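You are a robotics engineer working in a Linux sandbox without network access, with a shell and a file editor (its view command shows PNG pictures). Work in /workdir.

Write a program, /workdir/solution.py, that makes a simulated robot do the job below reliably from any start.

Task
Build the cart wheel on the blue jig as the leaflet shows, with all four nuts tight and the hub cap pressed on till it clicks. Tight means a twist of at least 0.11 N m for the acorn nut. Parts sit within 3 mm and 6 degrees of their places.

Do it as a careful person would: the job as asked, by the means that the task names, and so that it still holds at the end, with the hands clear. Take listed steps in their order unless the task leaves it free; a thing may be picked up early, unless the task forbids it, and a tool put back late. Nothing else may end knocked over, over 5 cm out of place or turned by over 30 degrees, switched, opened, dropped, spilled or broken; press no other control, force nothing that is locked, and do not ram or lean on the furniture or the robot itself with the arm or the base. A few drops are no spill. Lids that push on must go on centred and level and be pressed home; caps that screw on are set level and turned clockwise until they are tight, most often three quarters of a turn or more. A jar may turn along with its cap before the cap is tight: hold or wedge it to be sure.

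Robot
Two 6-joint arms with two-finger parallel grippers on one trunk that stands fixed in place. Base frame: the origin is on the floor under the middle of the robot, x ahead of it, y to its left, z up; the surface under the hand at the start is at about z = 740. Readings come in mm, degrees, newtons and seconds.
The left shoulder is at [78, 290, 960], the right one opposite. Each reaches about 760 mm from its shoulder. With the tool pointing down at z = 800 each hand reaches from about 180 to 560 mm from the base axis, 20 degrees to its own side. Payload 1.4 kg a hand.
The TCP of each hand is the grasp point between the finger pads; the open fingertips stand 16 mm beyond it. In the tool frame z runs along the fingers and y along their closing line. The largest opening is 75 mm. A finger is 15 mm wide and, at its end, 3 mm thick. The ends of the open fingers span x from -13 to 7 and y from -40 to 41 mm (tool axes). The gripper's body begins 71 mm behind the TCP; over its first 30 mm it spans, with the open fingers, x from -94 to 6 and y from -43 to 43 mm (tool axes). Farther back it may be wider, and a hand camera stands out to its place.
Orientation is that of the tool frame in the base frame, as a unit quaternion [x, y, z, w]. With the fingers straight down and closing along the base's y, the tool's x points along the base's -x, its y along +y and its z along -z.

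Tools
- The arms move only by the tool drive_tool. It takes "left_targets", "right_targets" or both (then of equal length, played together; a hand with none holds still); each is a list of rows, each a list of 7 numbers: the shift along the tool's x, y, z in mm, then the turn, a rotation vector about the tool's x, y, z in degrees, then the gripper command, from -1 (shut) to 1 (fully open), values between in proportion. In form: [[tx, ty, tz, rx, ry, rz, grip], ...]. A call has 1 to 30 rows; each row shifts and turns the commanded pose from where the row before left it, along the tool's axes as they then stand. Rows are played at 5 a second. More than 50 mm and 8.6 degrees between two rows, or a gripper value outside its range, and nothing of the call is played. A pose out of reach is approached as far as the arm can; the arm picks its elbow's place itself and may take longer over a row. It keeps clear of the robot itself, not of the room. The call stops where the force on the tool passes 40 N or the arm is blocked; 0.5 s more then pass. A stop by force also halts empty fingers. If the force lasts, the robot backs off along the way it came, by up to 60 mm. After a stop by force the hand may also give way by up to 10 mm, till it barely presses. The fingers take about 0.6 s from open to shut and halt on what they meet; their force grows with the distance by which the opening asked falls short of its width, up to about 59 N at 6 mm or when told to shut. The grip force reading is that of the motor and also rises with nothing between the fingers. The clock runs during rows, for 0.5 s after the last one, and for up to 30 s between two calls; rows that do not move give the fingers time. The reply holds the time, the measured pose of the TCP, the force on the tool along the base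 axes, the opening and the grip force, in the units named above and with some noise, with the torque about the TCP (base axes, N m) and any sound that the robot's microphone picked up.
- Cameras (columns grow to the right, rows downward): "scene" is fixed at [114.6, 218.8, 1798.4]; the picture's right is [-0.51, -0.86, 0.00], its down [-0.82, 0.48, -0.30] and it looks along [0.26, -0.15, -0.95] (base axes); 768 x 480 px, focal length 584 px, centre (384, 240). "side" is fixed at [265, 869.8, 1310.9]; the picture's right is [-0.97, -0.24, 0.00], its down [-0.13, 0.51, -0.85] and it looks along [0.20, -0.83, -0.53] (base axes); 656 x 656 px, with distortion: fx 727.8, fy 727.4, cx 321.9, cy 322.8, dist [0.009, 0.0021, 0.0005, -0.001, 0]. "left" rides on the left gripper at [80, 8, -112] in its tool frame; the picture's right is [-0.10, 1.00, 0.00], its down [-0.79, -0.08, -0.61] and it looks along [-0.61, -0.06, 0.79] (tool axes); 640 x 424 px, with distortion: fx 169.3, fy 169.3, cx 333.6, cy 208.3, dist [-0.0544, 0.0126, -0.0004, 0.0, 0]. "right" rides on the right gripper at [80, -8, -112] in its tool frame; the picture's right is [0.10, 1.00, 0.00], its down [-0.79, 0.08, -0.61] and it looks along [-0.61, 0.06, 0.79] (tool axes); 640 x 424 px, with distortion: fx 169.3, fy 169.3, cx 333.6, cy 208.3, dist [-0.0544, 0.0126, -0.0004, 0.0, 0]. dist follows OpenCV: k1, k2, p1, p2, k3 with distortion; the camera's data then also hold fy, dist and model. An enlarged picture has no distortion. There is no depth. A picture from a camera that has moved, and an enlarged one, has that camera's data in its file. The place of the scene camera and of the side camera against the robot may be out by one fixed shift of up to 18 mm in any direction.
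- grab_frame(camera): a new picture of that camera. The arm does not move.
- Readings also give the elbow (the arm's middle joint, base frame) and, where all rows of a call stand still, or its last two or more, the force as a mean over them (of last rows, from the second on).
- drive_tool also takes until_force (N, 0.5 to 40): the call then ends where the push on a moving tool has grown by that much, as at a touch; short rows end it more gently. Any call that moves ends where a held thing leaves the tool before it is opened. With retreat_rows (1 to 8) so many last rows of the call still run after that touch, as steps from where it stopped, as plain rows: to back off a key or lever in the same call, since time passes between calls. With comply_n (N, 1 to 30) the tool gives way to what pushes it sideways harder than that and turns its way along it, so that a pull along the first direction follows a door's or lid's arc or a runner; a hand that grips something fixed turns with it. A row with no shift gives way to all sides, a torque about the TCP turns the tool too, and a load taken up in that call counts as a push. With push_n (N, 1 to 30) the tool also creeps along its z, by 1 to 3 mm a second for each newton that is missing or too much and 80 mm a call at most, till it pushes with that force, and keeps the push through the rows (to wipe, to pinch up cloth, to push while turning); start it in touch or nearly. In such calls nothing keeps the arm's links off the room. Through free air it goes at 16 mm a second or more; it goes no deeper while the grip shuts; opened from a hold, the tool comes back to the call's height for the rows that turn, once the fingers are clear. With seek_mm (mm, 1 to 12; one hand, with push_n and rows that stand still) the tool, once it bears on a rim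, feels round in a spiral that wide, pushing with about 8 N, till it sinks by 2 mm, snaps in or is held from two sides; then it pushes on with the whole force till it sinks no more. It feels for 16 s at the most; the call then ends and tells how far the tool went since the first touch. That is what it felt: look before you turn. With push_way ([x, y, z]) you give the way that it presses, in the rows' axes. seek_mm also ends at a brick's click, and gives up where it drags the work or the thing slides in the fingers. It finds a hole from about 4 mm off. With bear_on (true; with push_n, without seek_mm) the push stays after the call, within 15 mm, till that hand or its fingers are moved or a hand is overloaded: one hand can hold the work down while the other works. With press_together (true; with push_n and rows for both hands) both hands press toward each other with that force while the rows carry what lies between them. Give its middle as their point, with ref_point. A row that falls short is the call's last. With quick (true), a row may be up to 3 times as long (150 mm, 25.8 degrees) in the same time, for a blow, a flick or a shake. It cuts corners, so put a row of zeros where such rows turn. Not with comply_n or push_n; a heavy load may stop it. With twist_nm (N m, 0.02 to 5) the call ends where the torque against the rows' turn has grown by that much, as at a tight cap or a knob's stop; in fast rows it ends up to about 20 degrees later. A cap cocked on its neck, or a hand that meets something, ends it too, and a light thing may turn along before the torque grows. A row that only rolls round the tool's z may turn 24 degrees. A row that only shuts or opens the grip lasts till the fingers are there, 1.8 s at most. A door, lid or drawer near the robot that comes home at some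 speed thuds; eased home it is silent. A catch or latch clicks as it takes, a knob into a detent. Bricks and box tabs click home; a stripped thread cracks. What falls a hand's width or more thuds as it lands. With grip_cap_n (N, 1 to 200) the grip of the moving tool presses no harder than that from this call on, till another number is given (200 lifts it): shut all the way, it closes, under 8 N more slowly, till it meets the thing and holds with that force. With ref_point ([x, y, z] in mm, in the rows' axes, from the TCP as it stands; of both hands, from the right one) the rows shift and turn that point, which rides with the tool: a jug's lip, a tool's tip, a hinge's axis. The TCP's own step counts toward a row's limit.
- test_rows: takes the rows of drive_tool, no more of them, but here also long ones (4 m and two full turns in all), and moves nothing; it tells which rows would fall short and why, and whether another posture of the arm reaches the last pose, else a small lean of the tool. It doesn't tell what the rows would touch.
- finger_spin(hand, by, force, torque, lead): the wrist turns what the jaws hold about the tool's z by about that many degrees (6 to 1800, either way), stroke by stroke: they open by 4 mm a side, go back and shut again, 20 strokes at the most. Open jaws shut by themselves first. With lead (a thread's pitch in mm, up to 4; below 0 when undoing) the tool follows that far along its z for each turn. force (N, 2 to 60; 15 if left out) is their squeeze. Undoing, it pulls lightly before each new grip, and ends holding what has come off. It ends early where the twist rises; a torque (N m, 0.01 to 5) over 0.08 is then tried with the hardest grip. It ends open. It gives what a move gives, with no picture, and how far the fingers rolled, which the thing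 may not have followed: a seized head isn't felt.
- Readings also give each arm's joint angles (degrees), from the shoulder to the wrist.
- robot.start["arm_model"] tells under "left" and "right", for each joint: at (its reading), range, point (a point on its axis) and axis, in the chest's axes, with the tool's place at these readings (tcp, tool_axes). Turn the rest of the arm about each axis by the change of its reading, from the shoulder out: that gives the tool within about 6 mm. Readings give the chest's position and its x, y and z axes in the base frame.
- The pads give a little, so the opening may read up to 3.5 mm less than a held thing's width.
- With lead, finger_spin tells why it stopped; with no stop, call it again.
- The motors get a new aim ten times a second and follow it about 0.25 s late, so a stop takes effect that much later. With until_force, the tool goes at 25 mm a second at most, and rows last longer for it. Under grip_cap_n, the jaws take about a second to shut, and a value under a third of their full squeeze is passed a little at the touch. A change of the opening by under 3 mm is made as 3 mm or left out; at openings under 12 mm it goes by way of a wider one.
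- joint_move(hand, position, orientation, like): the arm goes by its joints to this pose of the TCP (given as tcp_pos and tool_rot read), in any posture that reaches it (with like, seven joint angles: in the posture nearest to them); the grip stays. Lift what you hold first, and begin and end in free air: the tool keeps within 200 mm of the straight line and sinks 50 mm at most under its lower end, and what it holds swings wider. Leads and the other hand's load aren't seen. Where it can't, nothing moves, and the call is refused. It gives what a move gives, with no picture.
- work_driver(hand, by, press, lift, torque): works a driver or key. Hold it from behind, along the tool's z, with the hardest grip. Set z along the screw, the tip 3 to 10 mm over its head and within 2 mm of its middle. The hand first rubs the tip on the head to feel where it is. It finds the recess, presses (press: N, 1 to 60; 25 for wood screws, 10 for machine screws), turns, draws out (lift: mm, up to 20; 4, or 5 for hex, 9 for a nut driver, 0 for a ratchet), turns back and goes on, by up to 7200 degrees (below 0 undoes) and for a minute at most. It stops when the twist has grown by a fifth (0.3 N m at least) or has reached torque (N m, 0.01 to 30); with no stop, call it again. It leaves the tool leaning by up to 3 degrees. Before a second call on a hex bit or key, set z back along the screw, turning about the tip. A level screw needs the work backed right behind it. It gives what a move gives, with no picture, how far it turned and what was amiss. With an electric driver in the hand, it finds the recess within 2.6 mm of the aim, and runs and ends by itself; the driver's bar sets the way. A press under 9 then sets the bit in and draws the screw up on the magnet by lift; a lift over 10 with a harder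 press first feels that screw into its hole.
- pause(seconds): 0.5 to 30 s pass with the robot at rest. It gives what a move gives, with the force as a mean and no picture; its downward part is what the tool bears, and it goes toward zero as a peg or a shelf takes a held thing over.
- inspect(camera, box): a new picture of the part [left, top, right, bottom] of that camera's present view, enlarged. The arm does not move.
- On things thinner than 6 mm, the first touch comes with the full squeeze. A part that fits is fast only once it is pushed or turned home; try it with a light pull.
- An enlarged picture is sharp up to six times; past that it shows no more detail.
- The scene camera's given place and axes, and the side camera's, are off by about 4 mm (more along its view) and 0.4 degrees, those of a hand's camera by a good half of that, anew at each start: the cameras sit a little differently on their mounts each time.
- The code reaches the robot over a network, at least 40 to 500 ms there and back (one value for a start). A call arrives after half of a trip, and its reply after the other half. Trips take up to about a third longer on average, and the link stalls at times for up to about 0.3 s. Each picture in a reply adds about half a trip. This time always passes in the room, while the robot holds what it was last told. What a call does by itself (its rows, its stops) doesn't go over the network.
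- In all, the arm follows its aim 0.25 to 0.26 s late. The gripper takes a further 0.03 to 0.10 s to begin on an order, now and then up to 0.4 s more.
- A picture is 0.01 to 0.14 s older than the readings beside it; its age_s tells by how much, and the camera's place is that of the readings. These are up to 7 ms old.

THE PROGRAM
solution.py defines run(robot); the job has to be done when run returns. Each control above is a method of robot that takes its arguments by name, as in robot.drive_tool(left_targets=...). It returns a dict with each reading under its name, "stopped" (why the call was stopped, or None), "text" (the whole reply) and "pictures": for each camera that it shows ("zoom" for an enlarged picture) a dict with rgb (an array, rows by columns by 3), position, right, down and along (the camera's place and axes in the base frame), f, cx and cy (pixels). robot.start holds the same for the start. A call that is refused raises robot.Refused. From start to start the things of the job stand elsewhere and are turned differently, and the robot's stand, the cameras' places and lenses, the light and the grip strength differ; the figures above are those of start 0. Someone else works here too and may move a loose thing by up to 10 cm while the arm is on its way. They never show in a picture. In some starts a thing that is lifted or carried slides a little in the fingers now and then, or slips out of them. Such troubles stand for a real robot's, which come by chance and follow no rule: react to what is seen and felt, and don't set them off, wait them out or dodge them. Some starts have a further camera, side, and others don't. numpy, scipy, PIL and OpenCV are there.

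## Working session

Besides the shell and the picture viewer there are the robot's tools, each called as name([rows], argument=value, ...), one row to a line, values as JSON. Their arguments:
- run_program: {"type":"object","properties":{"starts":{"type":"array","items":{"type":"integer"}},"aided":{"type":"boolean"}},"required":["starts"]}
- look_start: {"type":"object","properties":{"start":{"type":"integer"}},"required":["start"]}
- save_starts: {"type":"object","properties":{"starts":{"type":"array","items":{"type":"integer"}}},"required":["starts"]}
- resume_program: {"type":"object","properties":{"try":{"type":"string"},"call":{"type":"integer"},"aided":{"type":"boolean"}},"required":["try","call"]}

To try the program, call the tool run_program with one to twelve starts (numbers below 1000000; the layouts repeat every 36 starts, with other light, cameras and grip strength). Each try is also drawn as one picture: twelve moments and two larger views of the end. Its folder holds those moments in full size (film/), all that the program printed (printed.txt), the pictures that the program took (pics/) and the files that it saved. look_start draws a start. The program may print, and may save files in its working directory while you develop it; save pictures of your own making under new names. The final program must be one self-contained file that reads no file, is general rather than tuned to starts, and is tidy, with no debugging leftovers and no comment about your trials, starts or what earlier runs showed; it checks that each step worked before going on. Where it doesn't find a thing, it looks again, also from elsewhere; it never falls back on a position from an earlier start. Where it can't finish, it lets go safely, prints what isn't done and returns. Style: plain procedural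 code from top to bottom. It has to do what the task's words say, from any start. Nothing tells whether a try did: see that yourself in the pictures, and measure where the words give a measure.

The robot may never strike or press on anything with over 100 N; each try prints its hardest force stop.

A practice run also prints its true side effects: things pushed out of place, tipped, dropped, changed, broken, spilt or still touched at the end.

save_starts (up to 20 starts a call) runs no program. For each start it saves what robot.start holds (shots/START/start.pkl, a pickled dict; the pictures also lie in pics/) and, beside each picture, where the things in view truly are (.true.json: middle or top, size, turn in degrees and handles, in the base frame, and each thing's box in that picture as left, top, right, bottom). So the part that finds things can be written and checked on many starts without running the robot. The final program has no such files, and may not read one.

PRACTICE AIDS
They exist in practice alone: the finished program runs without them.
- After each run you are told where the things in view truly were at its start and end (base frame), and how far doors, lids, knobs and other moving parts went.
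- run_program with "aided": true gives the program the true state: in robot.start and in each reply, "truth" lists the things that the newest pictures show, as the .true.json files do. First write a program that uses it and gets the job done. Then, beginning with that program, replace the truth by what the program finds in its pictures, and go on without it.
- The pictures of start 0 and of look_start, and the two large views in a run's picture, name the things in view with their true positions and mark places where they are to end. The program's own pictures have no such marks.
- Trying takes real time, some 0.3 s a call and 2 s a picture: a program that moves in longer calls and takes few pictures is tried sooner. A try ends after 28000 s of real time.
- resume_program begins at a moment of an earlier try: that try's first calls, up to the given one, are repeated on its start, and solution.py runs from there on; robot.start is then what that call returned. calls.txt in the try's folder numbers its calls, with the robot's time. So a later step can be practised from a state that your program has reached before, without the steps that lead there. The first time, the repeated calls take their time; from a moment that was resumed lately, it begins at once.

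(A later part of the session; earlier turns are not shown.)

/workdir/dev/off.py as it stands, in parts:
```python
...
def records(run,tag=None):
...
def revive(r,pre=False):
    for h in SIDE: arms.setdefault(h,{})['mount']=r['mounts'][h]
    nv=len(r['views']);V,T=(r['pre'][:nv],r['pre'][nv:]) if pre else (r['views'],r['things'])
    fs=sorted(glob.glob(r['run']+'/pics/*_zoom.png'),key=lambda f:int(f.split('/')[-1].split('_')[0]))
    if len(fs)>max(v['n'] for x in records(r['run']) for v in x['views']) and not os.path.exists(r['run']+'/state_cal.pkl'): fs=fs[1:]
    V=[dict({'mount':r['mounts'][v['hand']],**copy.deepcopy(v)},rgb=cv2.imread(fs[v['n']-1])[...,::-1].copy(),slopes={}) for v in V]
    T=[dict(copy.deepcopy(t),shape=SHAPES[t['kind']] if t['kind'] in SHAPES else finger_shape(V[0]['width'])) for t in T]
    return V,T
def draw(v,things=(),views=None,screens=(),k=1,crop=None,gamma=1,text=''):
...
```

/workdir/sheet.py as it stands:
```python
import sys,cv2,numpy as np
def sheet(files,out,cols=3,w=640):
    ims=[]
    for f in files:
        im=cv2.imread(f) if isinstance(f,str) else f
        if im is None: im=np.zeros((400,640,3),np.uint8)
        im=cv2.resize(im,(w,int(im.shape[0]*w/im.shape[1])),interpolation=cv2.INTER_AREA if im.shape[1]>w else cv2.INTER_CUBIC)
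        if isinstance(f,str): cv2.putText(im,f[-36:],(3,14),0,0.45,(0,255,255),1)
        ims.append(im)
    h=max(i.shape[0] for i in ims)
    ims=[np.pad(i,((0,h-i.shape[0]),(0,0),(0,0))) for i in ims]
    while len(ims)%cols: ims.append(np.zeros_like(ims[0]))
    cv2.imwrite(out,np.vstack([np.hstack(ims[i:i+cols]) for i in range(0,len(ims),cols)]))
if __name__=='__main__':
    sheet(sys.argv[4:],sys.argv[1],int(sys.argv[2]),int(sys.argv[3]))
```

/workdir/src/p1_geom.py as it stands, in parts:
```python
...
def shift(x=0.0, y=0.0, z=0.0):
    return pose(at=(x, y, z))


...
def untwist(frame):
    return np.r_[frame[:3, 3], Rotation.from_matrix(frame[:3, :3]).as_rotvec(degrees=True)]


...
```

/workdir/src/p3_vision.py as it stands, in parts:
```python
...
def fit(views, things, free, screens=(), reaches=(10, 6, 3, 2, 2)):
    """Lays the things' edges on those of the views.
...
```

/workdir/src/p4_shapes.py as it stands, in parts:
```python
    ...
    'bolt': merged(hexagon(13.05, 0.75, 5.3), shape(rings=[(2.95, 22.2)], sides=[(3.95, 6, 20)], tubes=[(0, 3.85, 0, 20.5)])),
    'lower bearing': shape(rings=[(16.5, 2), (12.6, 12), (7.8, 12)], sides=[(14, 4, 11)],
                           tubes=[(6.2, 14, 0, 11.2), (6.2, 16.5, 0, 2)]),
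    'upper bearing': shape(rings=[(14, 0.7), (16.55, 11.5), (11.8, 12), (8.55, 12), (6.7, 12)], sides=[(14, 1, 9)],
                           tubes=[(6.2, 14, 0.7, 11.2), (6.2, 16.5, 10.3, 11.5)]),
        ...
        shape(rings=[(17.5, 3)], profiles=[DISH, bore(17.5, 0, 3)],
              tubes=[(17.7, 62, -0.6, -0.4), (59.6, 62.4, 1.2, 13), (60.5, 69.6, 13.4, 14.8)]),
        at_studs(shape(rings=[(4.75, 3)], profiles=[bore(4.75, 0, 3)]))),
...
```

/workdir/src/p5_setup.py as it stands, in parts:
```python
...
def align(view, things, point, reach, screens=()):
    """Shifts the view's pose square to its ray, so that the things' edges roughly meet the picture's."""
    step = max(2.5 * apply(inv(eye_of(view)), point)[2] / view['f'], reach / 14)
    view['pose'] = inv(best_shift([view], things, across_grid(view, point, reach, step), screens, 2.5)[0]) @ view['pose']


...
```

resume_program(try="020_start8", call=474)

```text
start 8: the program ran to its end; ended at 893 s after 213 calls; force stops 0; side effects: none; picture: runs/026_start8/film.png
truly, at the start (base frame, mm): 
truly, at the end (base frame, mm): red rim half middle [510.0, 25.0, 778.0], turned -89.0 degrees; white rim half middle [511.0, 25.0, 793.0], turned -90.0 degrees; ribbed cart tire middle [510.0, 25.0, 776.0], turned -88.0 degrees; flanged bearing middle [510.0, 25.0, 801.0], turned -39.0 degrees; orange dust seal middle [355.0, -344.0, 744.0], turned -58.0 degrees; rim bolt middle [538.0, 53.0, 788.0], turned -31.0 degrees; yellow zinc washer middle [654.0, 331.0, 758.0], turned -98.0 degrees; rim bolt middle [482.0, 53.0, 788.0], turned -87.0 degrees; yellow zinc washer middle [648.0, 290.0, 758.0], turned -98.0 degrees; rim bolt middle [538.0, -3.0, 788.0], turned -90.0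 degrees; yellow zinc washer middle [642.0, 248.0, 758.0], turned -98.0 degrees; rim bolt middle [482.0, -3.0, 788.0], turned -90.0 degrees; yellow zinc washer middle [639.0, 204.0, 758.0], turned -96.0 degrees; acorn nut middle [411.0, -379.0, 751.0], turned 7.0 degrees; acorn nut middle [567.0, -431.0, 751.0], turned 38.0 degrees; acorn nut middle [445.0, -372.0, 751.0], turned 30.0 degrees
```

```bash
cd /workdir && W=200 ./lg | tail -70
```

```text
[579|778s] enter [-2.99 2.57 8.66 0.62 1.12 4.4] [-1.3 2.5 2.1]
[582|780s] sight 55 [('upp', 0.58, 241), ('whi', 0.55, 316), ('was', 0.37, 47)] [-0. 0. -0. -0. 0. 0.] [0.05 1.06 -1.16] [-0.16 -0.03 0.19]
[585|785s] line 3 6.64 [0.11 0.81 0.64 0.32 0.07 2.66]
[587|785s] sight 58 [('upp', 0.47, 241), ('whi', 0.54, 319), ('was', 0.37, 47)] [-0. 0. -0. -0. 0. 0.] [0.91 -0.14 -1.65] [-0.17 -0.09 0.05]
[588|787s] line 1 6.68 [-0.51 0.06 0.68 -1.03 0.38 3.27]
[590|787s] sight 61 [('upp', 0.56, 241), ('whi', 0.66, 268), ('was', 0.37, 48)] [-0. 0. -0. -0. 0. 0.] [0.01 -0.23 -0.12] [-0.42 -0.34 -0.1]
[590|787s] line 0 6.78 [-0.78 -0.07 0.78 -1.2 0.38 3.25]
[593|790s] sight 64 [('upp', 0.59, 195), ('whi', 0.79, 236), ('was', 0.37, 35)] [-0. 0. -0. -0. 0. 0.] [0.67 0.04 -0.22] [0.19 0.22 0.21]
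[593|790s] enter [-1. 0.6 11.03 -0.76 0.73 3.35] [-1.1 0.3 2.2]
[596|794s] sight 67 [('upp', 0.55, 153), ('whi', 0.76, 225), ('was', 0.37, 28)] [-0. 0. -0. -0. 0. 0.] [-0.71 0.29 0.13] [0.24 0.31 -0.03]
[596|794s] enter [2.58 -1.28 11.2 -1.78 -0.58 3.24] [-2.2 1.1 4.]
[599|797s] sight 70 [('upp', 0.44, 238), ('whi', 0.69, 321), ('was', 0.37, 56)] [-0. 0. -0. -0. 0. 0.] [0.65 -1.44 -0.54] [-0.03 0.03 0.16]
[600|799s] line 1 7.05 [-0.89 -0.06 1.05 -0.05 0.04 1.74]
[602|799s] sight 73 [('upp', 0.49, 245), ('whi', 0.65, 322), ('was', 0.37, 47)] [-0. 0. -0. -0. 0. 0.] [-0.24 -0.39 -0.71] [-0.2 -0.16 -0.07]
[604|802s] line 2 6.72 [-0.34 0.11 0.72 1.19 0.05 5.57]
[606|802s] sight 76 [('upp', 0.56, 240), ('whi', 0.66, 320), ('was', 0.37, 45)] [-0. 0. -0. -0. 0. 0.] [0.11 -0.08 -0.08] [-0.13 0.08 0.12]
[606|802s] line 0 6.57 [-0.49 0.19 0.57 1.54 0.13 5.52]
[609|805s] sight 79 [('upp', 0.65, 222), ('whi', 0.74, 236), ('was', 0.37, 29)] [-0. 0. -0. -0. 0. 0.] [-0.12 -1.04 1.35] [0.15 0.02 -0.23]
[609|805s] enter [0.23 -1.63 11.17 1.58 0.45 5.55] [-2.6 1.8 3.4]
[612|810s] sight 82 [('upp', 0.66, 223), ('whi', 0.76, 232), ('was', 0.37, 32)] [-0. 0. -0. -0. 0. 0.] [0.26 1.07 -1.63] [0.16 0.19 0.06]
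[612|810s] enter [0.99 1.87 11.14 1.8 0.2 6.02] [-3.1 1.9 4.2]
[615|814s] sight 85 [('upp', 0.48, 229), ('whi', 0.78, 225), ('was', 0.37, 30)] [-0. 0. -0. -0. 0. 0.] [-0.45 -0.2 -1.6] [0.2 0.45 0.15]
[615|814s] enter [2.27 0.36 11.46 1.17 -0.42 5.97] [-1.5 1.7 4.2]
[618|817s] sight 88 [('upp', 0.49, 236), ('whi', 0.63, 308), ('was', 0.37, 57)] [-0. 0. -0. -0. 0. 0.] [-0.36 -0.26 -0.43] [-0.05 -0.22 -0.06]
[619|819s] line 1 6.16 [-0.89 0.44 0.16 -0.26 0.23 2.46]
[621|819s] sight 91 [('upp', 0.34, 244), ('whi', 0.62, 291), ('was', 0.37, 45)] [-0. 0. -0. -0. 0. 0.] [0.85 2.85 -0.14] [-0.11 -0.22 -0.08]
[623|823s] line 2 5.63 [0.24 0.6 0. 0.23 0.13 3.37]
[625|823s] sight 94 [('upp', 0.55, 236), ('whi', 0.67, 280), ('was', 0.37, 54)] [-0. 0. -0. -0. 0. 0.] [1.08 -0.81 0.71] [-0.02 0.03 -0.2]
[625|823s] line 0 4.29 [0. -0.17 0. 0.18 0.36 3.45]
[628|826s] sight 97 [('upp', 0.36, 219), ('whi', 0.78, 234), ('was', 0.37, 32)] [-0. 0. -0. -0. 0. 0.] [-0.42 -0.64 -1.26] [-0.07 -0.02 0.04]
[628|826s] enter [-0.83 0.23 11.89 0.67 0.34 3.46] [-2. 1.5 2.6]
[631|830s] sight 100 [('upp', 0.58, 198), ('whi', 0.82, 227), ('was', 0.37, 31)] [-0. 0. -0. -0. 0. 0.] [-0.42 -0.49 0.44] [0.05 0.09 -0.14]
[631|830s] enter [1.07 -1.42 10.34 0.41 -0.25 3.39] [-3.2 2.2 5.4]
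[634|835s] sight 103 [('upp', 0.57, 196), ('whi', 0.8, 227), ('was', 0.37, 31)] [-0. 0. -0. -0. 0. 0.] [0.17 -0.25 -0.14] [-0.02 0.09 0.01]
[634|835s] enter [0.92 -1.51 10.1 0.43 -0.29 3.27] [-2.7 0.9 3.8]
[637|838s] sight 106 [('upp', 0.49, 241), ('whi', 0.76, 243), ('was', 0.37, 47)] [-0. 0. -0. -0. 0. 0.] [1.25 1.78 0.77] [0.18 0.08 0.2]
[638|840s] line 1 4.35 [0.18 -0.42 0. -0.18 -0.02 0.2]
[640|840s] sight 109 [('upp', 0.44, 238), ('whi', 0.71, 244), ('was', 0.37, 48)] [-0. 0. -0. -0. 0. 0.] [-0.22 -2.03 -0.8] [-0.45 -0.24 0.02]
[641|842s] line 1 5.13 [-0.21 0.95 0. -0.4 0.15 1.81]
[643|842s] sight 112 [('upp', 0.48, 241), ('whi', 0.75, 238), ('was', 0.37, 56)] [-0. 0. -0. -0. 0. 0.] [0.17 1.95 0.5] [0.16 -0. -0.09]
[645|845s] line 2 5.10 [0.18 -0.06 0. -0.34 -0.16 0.43]
[647|845s] sight 115 [('upp', 0.34, 244), ('whi', 0.63, 299), ('was', 0.37, 57)] [-0. 0. -0. -0. 0. 0.] [-0.77 -0.08 -2.42] [0.13 0.24 0.07]
[647|845s] line 0 6.93 [-1.55 1.33 0.93 -0.09 -0.01 0.3]
[650|848s] sight 118 [('upp', 0.4, 219), ('whi', 0.81, 239), ('was', 0.37, 41)] [-0. 0. -0. -0. 0. 0.] [1.27 -0.89 -0.52] [0.1 -0.03 0.]
[650|848s] enter [-2.3 1. 11.25 0.31 0.29 0.33] [-2.3 1.9 3.4]
[653|852s] sight 121 [('upp', 0.61, 147), ('whi', 0.67, 228), ('was', 0.37, 32)] [-0. 0. -0. -0. 0. 0.] [-1.54 0.75 2.07] [0.41 0.39 -0.1]
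[653|852s] enter [2.66 -2.04 9.36 -0.55 -0.92 0.27] [-4.4 3.1 5.]
[656|855s] sight 124 [('upp', 0.4, 240), ('whi', 0.64, 322), ('was', 0.37, 47)] [-0. 0. -0. -0. 0. 0.] [0.66 -0.72 -1.96] [-0.06 -0.12 0.11]
[658|858s] line 2 7.74 [-0.24 -0.35 1.74 0.12 -0.02 2.42]
[660|858s] sight 127 [('upp', 0.42, 248), ('whi', 0.63, 317), ('was', 0.37, 61)] [-0. 0. -0. -0. 0. 0.] [-1.5 -1.11 1.04] [-0.01 -0.15 0.02]
[662|862s] line 2 6.42 [0.12 0.18 0.42 1.47 -0.64 1.9]
[664|862s] sight 130 [('upp', 0.42, 247), ('whi', 0.61, 324), ('was', 0.37, 57)] [-0. 0. -0. -0. 0. 0.] [0.45 0.65 0.29] [-0.03 -0.04 -0.33]
[665|864s] line 1 6.17 [0.21 -0.22 0.17 0.64 0.04 2.69]
[667|864s] sight 133 [('upp', 0.41, 238), ('whi', 0.64, 327), ('was', 0.37, 54)] [-0. 0. -0. -0. 0. 0.] [0.52 0.13 -0.76] [-0.25 -0.09 0.14]
[667|864s] line 0 6.12 [-0.3 0.59 0.12 0.67 0.11 3.02]
[670|867s] sight 136 [('upp', 0.56, 220), ('whi', 0.75, 244), ('was', 0.37, 37)] [-0. 0. -0. -0. 0. 0.] [0.77 0.79 -1.61] [-0.07 0.01 0.09]
[670|867s] enter [-0.86 2.45 12.12 1.32 0.96 3.16] [-2.8 1.5 4.1]
[673|872s] sight 139 [('upp', 0.61, 188), ('whi', 0.76, 227), ('was', 0.37, 37)] [-0. 0. -0. -0. 0. 0.] [1.37 0.88 0.56] [0.16 0.17 -0.13]
[673|872s] enter [2.88 0.84 7.43 0.85 0.27 2.98] [-1.4 1.1 4.8]
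[674|875s] lead 1 [3.05 0.68 7.59 0.71 0.22 3.05] [-0.3 0.1 8.7]
[675|877s] lead 4 [2.67 1.18 6.83 0.87 0.27 3.01] [0.1 -0.1 11.3]
[676|879s] lead 7 [2.25 1.68 5.81 1.07 0.37 2.99] [0.3 -0.7 13.9]
[677|882s] lead 10 [1.7 2.2 4.78 1.24 0.46 2.97] [0.2 1. 17.6]
[679|882s] sight 142 [('upp', 0.63, 176), ('whi', 0.76, 233), ('was', 0.37, 41)] [-0. 0. -0. -0. 0. 0.] [-1.7 -0.43 -1.62] [-0.38 0.09 -0.16]
[680|885s] lead 13 [0.15 3.32 5.57 1.21 0.56 3.14] [-2.3 2.4 21.9]
[681|887s] lead 16 [-1.5 4.86 2.89 1.55 0.85 3.16] [-1.9 1.5 24.2]
[683|887s] sight 145 [('upp', 0.67, 162), ('whi', 0.62, 242), ('was', 0.37, 47)] [-0. 0. -0. -0. 0. 0.] [-1.82 -1.06 -0.01] [0.03 -0.13 0.1]
[687|893s] sight 147 [('upp', 0.29, 211), ('whi', 0.65, 314), ('was', 0.14, 36)] [0. 0. 0. 0. 0. 0.] [-0.02 -0.41 -0.55] [-0.21 0.05 0.4]
[687|893s] RESTS washer [0. 0. 0. 0. 0. -0.] 0.14
[687|893s] CHECKPOINT 11 real 431 cpu 47
```

```bash
cd /workdir && W=190 ./lg | head -46 | grep -v "   line"; python - <<'E'
exec(open('dev/off.py').read())
F=records('026_start8','fit');W=[r for r in F if r['things'][0]['kind']=='washer'];print([(r['id'],r['call']) for r in W[:8]])
ims=[]
for r in W[1:4]+[[r for r in F if r['id']==59][0]]:
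    V,T=revive(r)
    for v in V: ims.append(draw(v,T[:r['n']],V,T[r['n']:])[::-1,::-1].copy())
sheet(ims[1:],'v/a.png',2,750)
E
```

```text
[474|0s] STEP 9 ('white rim half',)
[474|0s] grasp white rim half ((-5.909653347810648), 'right', (-45), 0, -1)
[476|621s] find_again white rim half 0.93 326 [-4.69 -3.03 -12.02 -0.37 1.46 -0.71]
[476|621s] grasp white rim half ((-5.981147394300065), 'right', (-45), 0, -1)
[480|626s] find_again white rim half 0.92 339 [-0.3 2.89 -0.69 -0.84 1.17 0.28]
[482|628s] find_again white rim half 0.90 342 [0.33 0.42 0.13 -0.75 1.13 -0.07]
[488|635s] at grasp [0.72 1.39 -0.17 2.09 -0.25 0.42]
[490|639s] closed 7.90 [-4.79 0.15 -3.06 0.35 1.46 -0.67] [-4.2 1.4 2.9]
[492|641s] in hand 7.90 0.93 308 [2.78 -2.37 -5.21 -0.62 3.33 -4.75] [0.7 0.9 -4.2]
[496|649s] sight 8 [('tyr', 0.91, 163), ('whi', 0.59, 528)] [-2.26 -1. 1.22 -0.17 0.74 0.22] [1.56 -2.8 0.17] [0.33 3.6 0.96]
[499|654s] sight 11 [('tyr', 0.89, 161), ('whi', 0.62, 532)] [0.14 0.05 -0.21 0.13 0.01 0.1] [0.61 -0.31 0.14] [-0.03 -3.17 0.87]
[502|661s] line 3 4.85 [0.32 -1.02 0. 0.43 -0.69 -0.02]
[504|661s] sight 14 [('tyr', 0.87, 161), ('whi', 0.66, 534)] [0.19 0.1 -0.18 -0. 0.01 0.13] [0.23 0.18 0.12] [1.85 0.05 0.13]
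[504|661s] line 0 4.65 [-0.56 0.58 0. 0.46 -0.79 0.12]
[507|667s] sight 17 [('upp', 0.41, 106), ('tyr', 0.81, 158), ('whi', 0.6, 503)] [-1.2 -0.45 0.66 0.1 0.34 0.27] [0.49 -0.23 0.11] [-1.51 0.15 1.41]
[507|667s] enter [-0.1 -0.68 20.12 0.34 0.26 -0.08] [-1.5 -1.5 -0.3]
[510|674s] sight 20 [('upp', 0.44, 106), ('tyr', 0.83, 163), ('whi', 0.57, 463)] [-0.05 -0.12 0.38 0.08 -0.19 -0.17] [0.45 -0.35 -0.27] [-0.58 0.75 -0.47]
[510|674s] enter [-0.22 -0.66 19.37 0.21 0.02 -0.35] [-2.9 -1.5 3.6]
[511|680s] lead 1 [0.11 -0.46 18.64 0.27 -0.12 -0.32] [-3.5 -3.7 6.5]
[512|682s] lead 4 [-0.63 -0.77 16.89 0.19 0.07 -0.3] [-4.6 -3.9 9.8]
[513|684s] lead 7 [-0.65 0.5 14.13 0.36 0.05 -0.14] [-2.5 -2.6 11.6]
[514|687s] lead 10 [-3.27 -0.86 3.83 -0.12 1.03 -0.15] [-0.6 -0.6 10.8]
[516|687s] sight 23 [('upp', 0.31, 105), ('tyr', 0.54, 174), ('whi', 0.37, 474)] [0. 0. 0. 0. -0. -0.] [0.85 0.18 -0.44] [-0.98 -0.3 -0.11]
[520|695s] sight 25 [('upp', 0.34, 113), ('tyr', 0.74, 167), ('whi', 0.66, 306)] [2.35 -2.15 -1.22 0.13 -0.02 -0.88] [-0.59 -0.15 -0.41] [1.16 1.99 -2.03]
[520|695s] RESTS white rim half [2.3 -2.21 -1.22 0.13 -0.02 -0.88] 0.66
[524|704s] sight 27 [('tyr', 0.87, 146), ('whi', 0.76, 246)] [-3.06 1.76 0.8 0.11 -0.79 0.75] [-0.59 0.04 -0.19] [-3.46 -1.94 1.05]
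[529|713s] press 5.00 [-1.16 -0.48 -2.79 -1.08 0.84 1.52] [0.4 0.4 11.5]
[530|715s] press 10.00 [-2.63 -0.43 -5.15 -0.66 0.9 1.49] [-1.1 -0.6 15.]
[531|717s] press 15.00 [-4.75 -0.92 -7.67 -0.51 1.44 1.13] [-2.3 -2.8 18.1]
[532|719s] press 20.00 [-7.91 -0.71 -10.64 -0.06 2.39 0.74] [-3.3 -3.2 22.6]
[536|724s] sight 29 [('tyr', 0.94, 131), ('whi', 0.8, 246)] [0.02 0.03 0.16 0.09 -0.05 0.27] [-0.03 0.08 -0.31] [0.63 -1.11 0.71]
[536|724s] PRESSED white rim half [-0.67 -0.3 -0.25 0.3 -0.87 0.14] 0.80
[536|724s] CHECKPOINT 10 real 163 cpu 25
[536|724s] STEP 10 ('washer', (28.28, -28.28))
[536|724s] grasp washer ((-2.7259081522774484), 'left', (-5), 42, 0)
[539|734s] find_again washer 0.92 96 [-0.48 -0.96 -0.19 0.08 -0.48 -0.]
[539|734s] grasp washer ((-2.7142197735844533), 'left', (-10), 42, 0)
[544|739s] find_again washer 0.78 107 [-0.33 -0.16 -0.86 -0.12 -0.44 0.]
[549|744s] find_again washer 0.77 109 [-0.42 0.4 0.78 -0.01 -0.68 -0.]
[555|751s] at grasp [3.11 1.26 -0.21 -1.03 -0.11 -0.3]
[556|753s] closed 0.00 [3.66 2.14 -0.01 -0.83 -0.28 -0.13] [-1.5 0.1 -0.1]
[558|755s] in hand 0.00 0.62 72 [-0.14 0.1 -4.86 2.94 16.27 0.21] [0.2 0.5 -2.1]
[562|763s] sight 37 [('upp', 0.61, 233), ('whi', 0.63, 232), ('was', 0.37, 114)] [-0. 0. -0. -0. 0. 0.] [-1.02 0.02 -1.4] [1.22 0.06 -0.87]
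[565|766s] sight 40 [('upp', 0.66, 232), ('whi', 0.66, 272), ('was', 0.37, 40)] [-0. 0. -0. -0. 0. 0.] [1.68 0.61 -0.43] [1.16 -0.04 -0.12]
[567|769s] line 2 7.01 [0.09 0.08 1.01 0.42 -0.82 2.75]
[569|769s] sight 43 [('upp', 0.43, 248), ('whi', 0.57, 320), ('was', 0.37, 42)] [-0. 0. -0. -0. 0. 0.] [-1.58 -0.57 1.14] [0.38 0.07 -0.05]
[(30, 539), (31, 544), (32, 549), (33, 558), (34, 558), (36, 562), (37, 562), (39, 565)]
```

View /workdir/v/a.png

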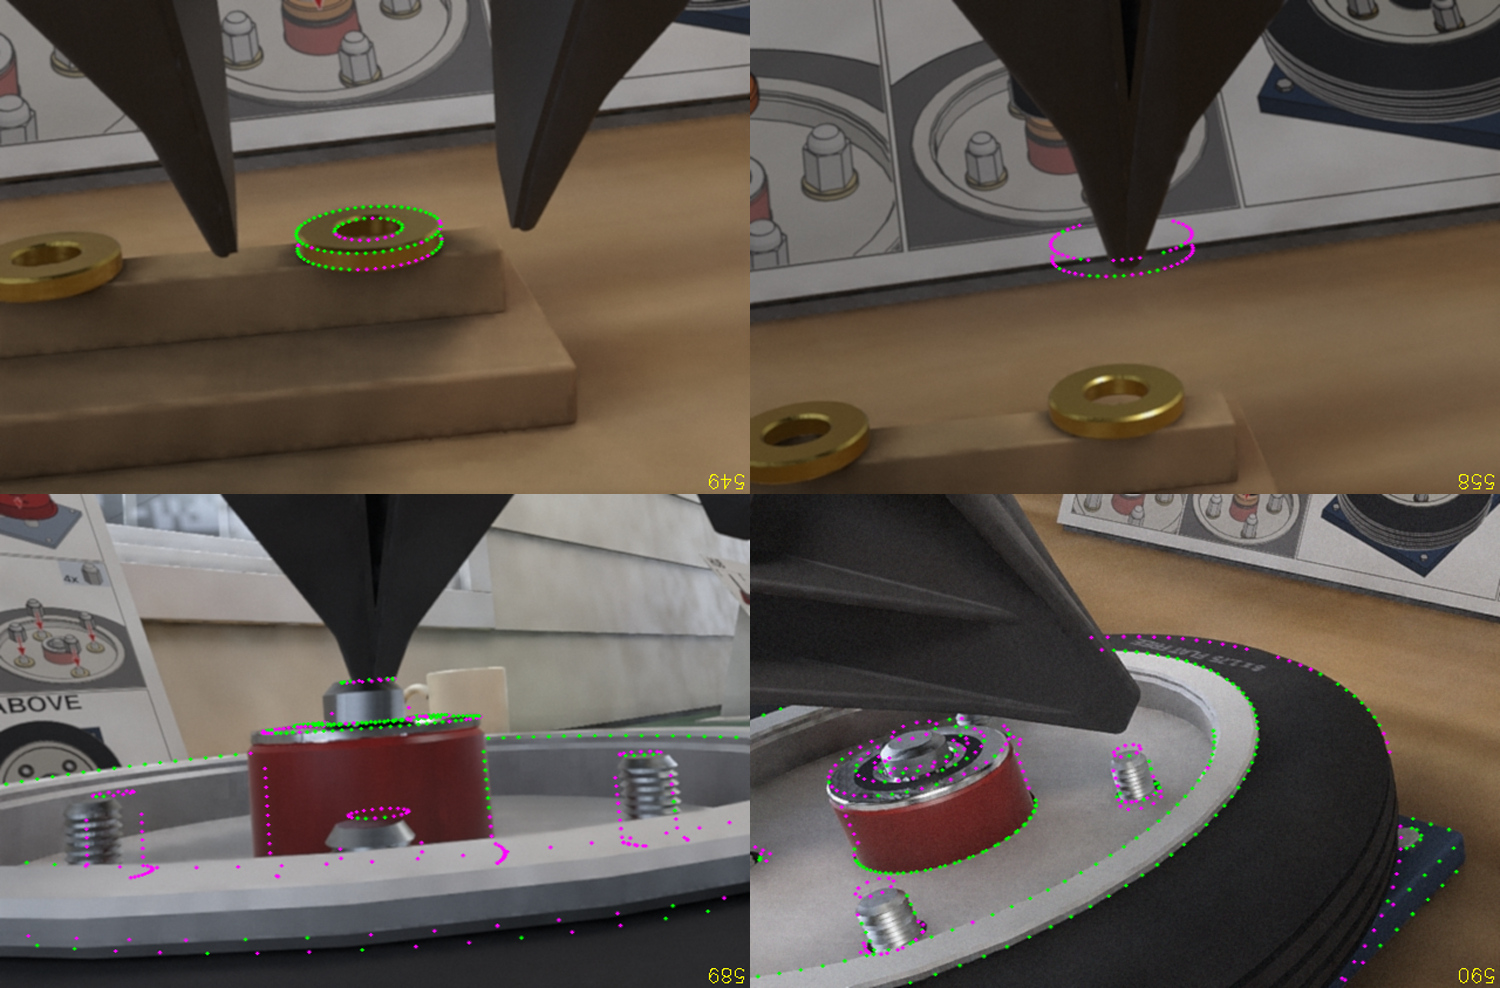

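```bash
cd /workdir && sed -i 's/(59.6, 62.4, 1.2, 13), (60.5, 69.6, 13.4, 14.8)/(59.6, 62.4, 1.2, 13), (60.4, 62.4, 12, 14.5), (60.9, 69.6, 13.4, 15.2)/' src/p4_shapes.py && cat > /tmp/b.py <<'E'
exec(open('dev/off.py').read())
F=[r for r in records('026_start8','fit') if r['things'][0]['kind']=='jig' and r['call']>530]
V=[];T=None
for r in [F[i] for i in (0,1,2,4,7,12,20,len(F)-1)]:
    v,t=revive(r);V+=v
    if T is None or len(t[:r['n']])>len(T): T=t[:r['n']]
T=[t for t in T if t['kind'] not in ('washer','lower bearing','spacer')];J=T[0]['pose']
def rep():
    for t in T: print('  ',t['kind'],untwist(inv(J)@t['pose']),round(t['match'],2),t['count'])
rep()
for t in T:
    if t['kind']=='white rim half': t['pose']=shift(z=1.5)@t['pose']
    if t['kind']=='tyre': t['pose']=shift(z=1.8)@t['pose']
for v in V:
    align(v,T,J[:3,3]+[0,0,55],4); fit([v],T,[(v,[2,2,2,.5,.5,.5])])
for it in range(2):
    fit(V,T,[(v,[1,1,1,.3,.3,.3]) for v in V]+[(t,[.6,.6,1,1,1,1] if t['kind']!='bolt' else [.3,.3,.5,2,2,0]) for t in T[1:] if t['kind']!='upper bearing'],reaches=(5,4,3,2,2));rep()
sheet([draw(v,T,[v])[::-1,::-1].copy() for v in (V[0],V[1],V[6],V[7])],'v/a.png',2,750)
E
python /tmp/b.py
```

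```text
   jig [0. 0. 0. 0. 0. 0.] 0.3 49
   bolt [ 28.02 -27.91  35.9    0.03   0.16 -30.1 ] 0.2 20
   bolt [28.16 28.35 35.99  0.16 -0.47 29.89] 0.19 31
   bolt [-28.49 -28.51  35.97  -0.02  -0.03  29.7 ] 0.56 48
   bolt [-28.48  28.34  35.95   0.11   0.    29.56] 0.26 18
   red rim half [ 0.01 -0.1  10.75 -0.12 -0.06 -2.04] 0.06 51
   upper bearing [ -0.09   0.23  54.2    0.16  -0.35 -45.  ] 0.61 233
   tyre [ -0.5   -0.71  12.08   0.39  -0.57 -10.  ] 0.78 49
   white rim half [-0.66 -0.32 42.95  0.33 -0.86  0.14] 0.63 232
   jig [0. 0. 0. 0. 0. 0.] 0.57 441
   bolt [ 28.01 -27.95  35.97   0.42   0.25 -30.1 ] 0.78 150
   bolt [28.16 28.36 36.08  0.23  0.08 29.89] 0.35 253
   bolt [-28.33 -28.57  35.6   -0.34   0.62  29.7 ] 0.61 299
   bolt [-28.49  28.42  35.9   -0.06  -0.07  29.56] 0.59 186
   red rim half [ 0.02 -0.26 11.29 -0.23 -0.34 -1.87] 0.4 282
   upper bearing [ -0.09   0.23  54.2    0.16  -0.35 -45.  ] 0.66 1757
   tyre [  0.3    0.41  14.08   0.25  -0.58 -10.  ] 0.76 611
   white rim half [ 0.41  0.23 44.35  0.24 -0.48 -0.04] 0.76 2007
   jig [0. 0. 0. 0. 0. 0.] 0.7 443
   bolt [ 27.96 -27.99  35.92   0.59   0.   -30.1 ] 0.79 150
   bolt [28.18 28.36 36.01  0.24  0.14 29.89] 0.34 253
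   bolt [-28.38 -28.5   35.67  -0.75   0.62  29.7 ] 0.63 298
   bolt [-28.5   28.39  35.96   0.17  -0.29  29.56] 0.61 185
   red rim half [ 0.05 -0.45 11.05 -0.49 -0.4  -1.59] 0.38 347
   upper bearing [ -0.09   0.23  54.2    0.16  -0.35 -45.  ] 0.66 1761
   tyre [  0.29   0.64  14.     0.23  -0.32 -10.  ] 0.76 617
   white rim half [ 0.43  0.38 44.31  0.25 -0.29 -0.21] 0.78 1918
```

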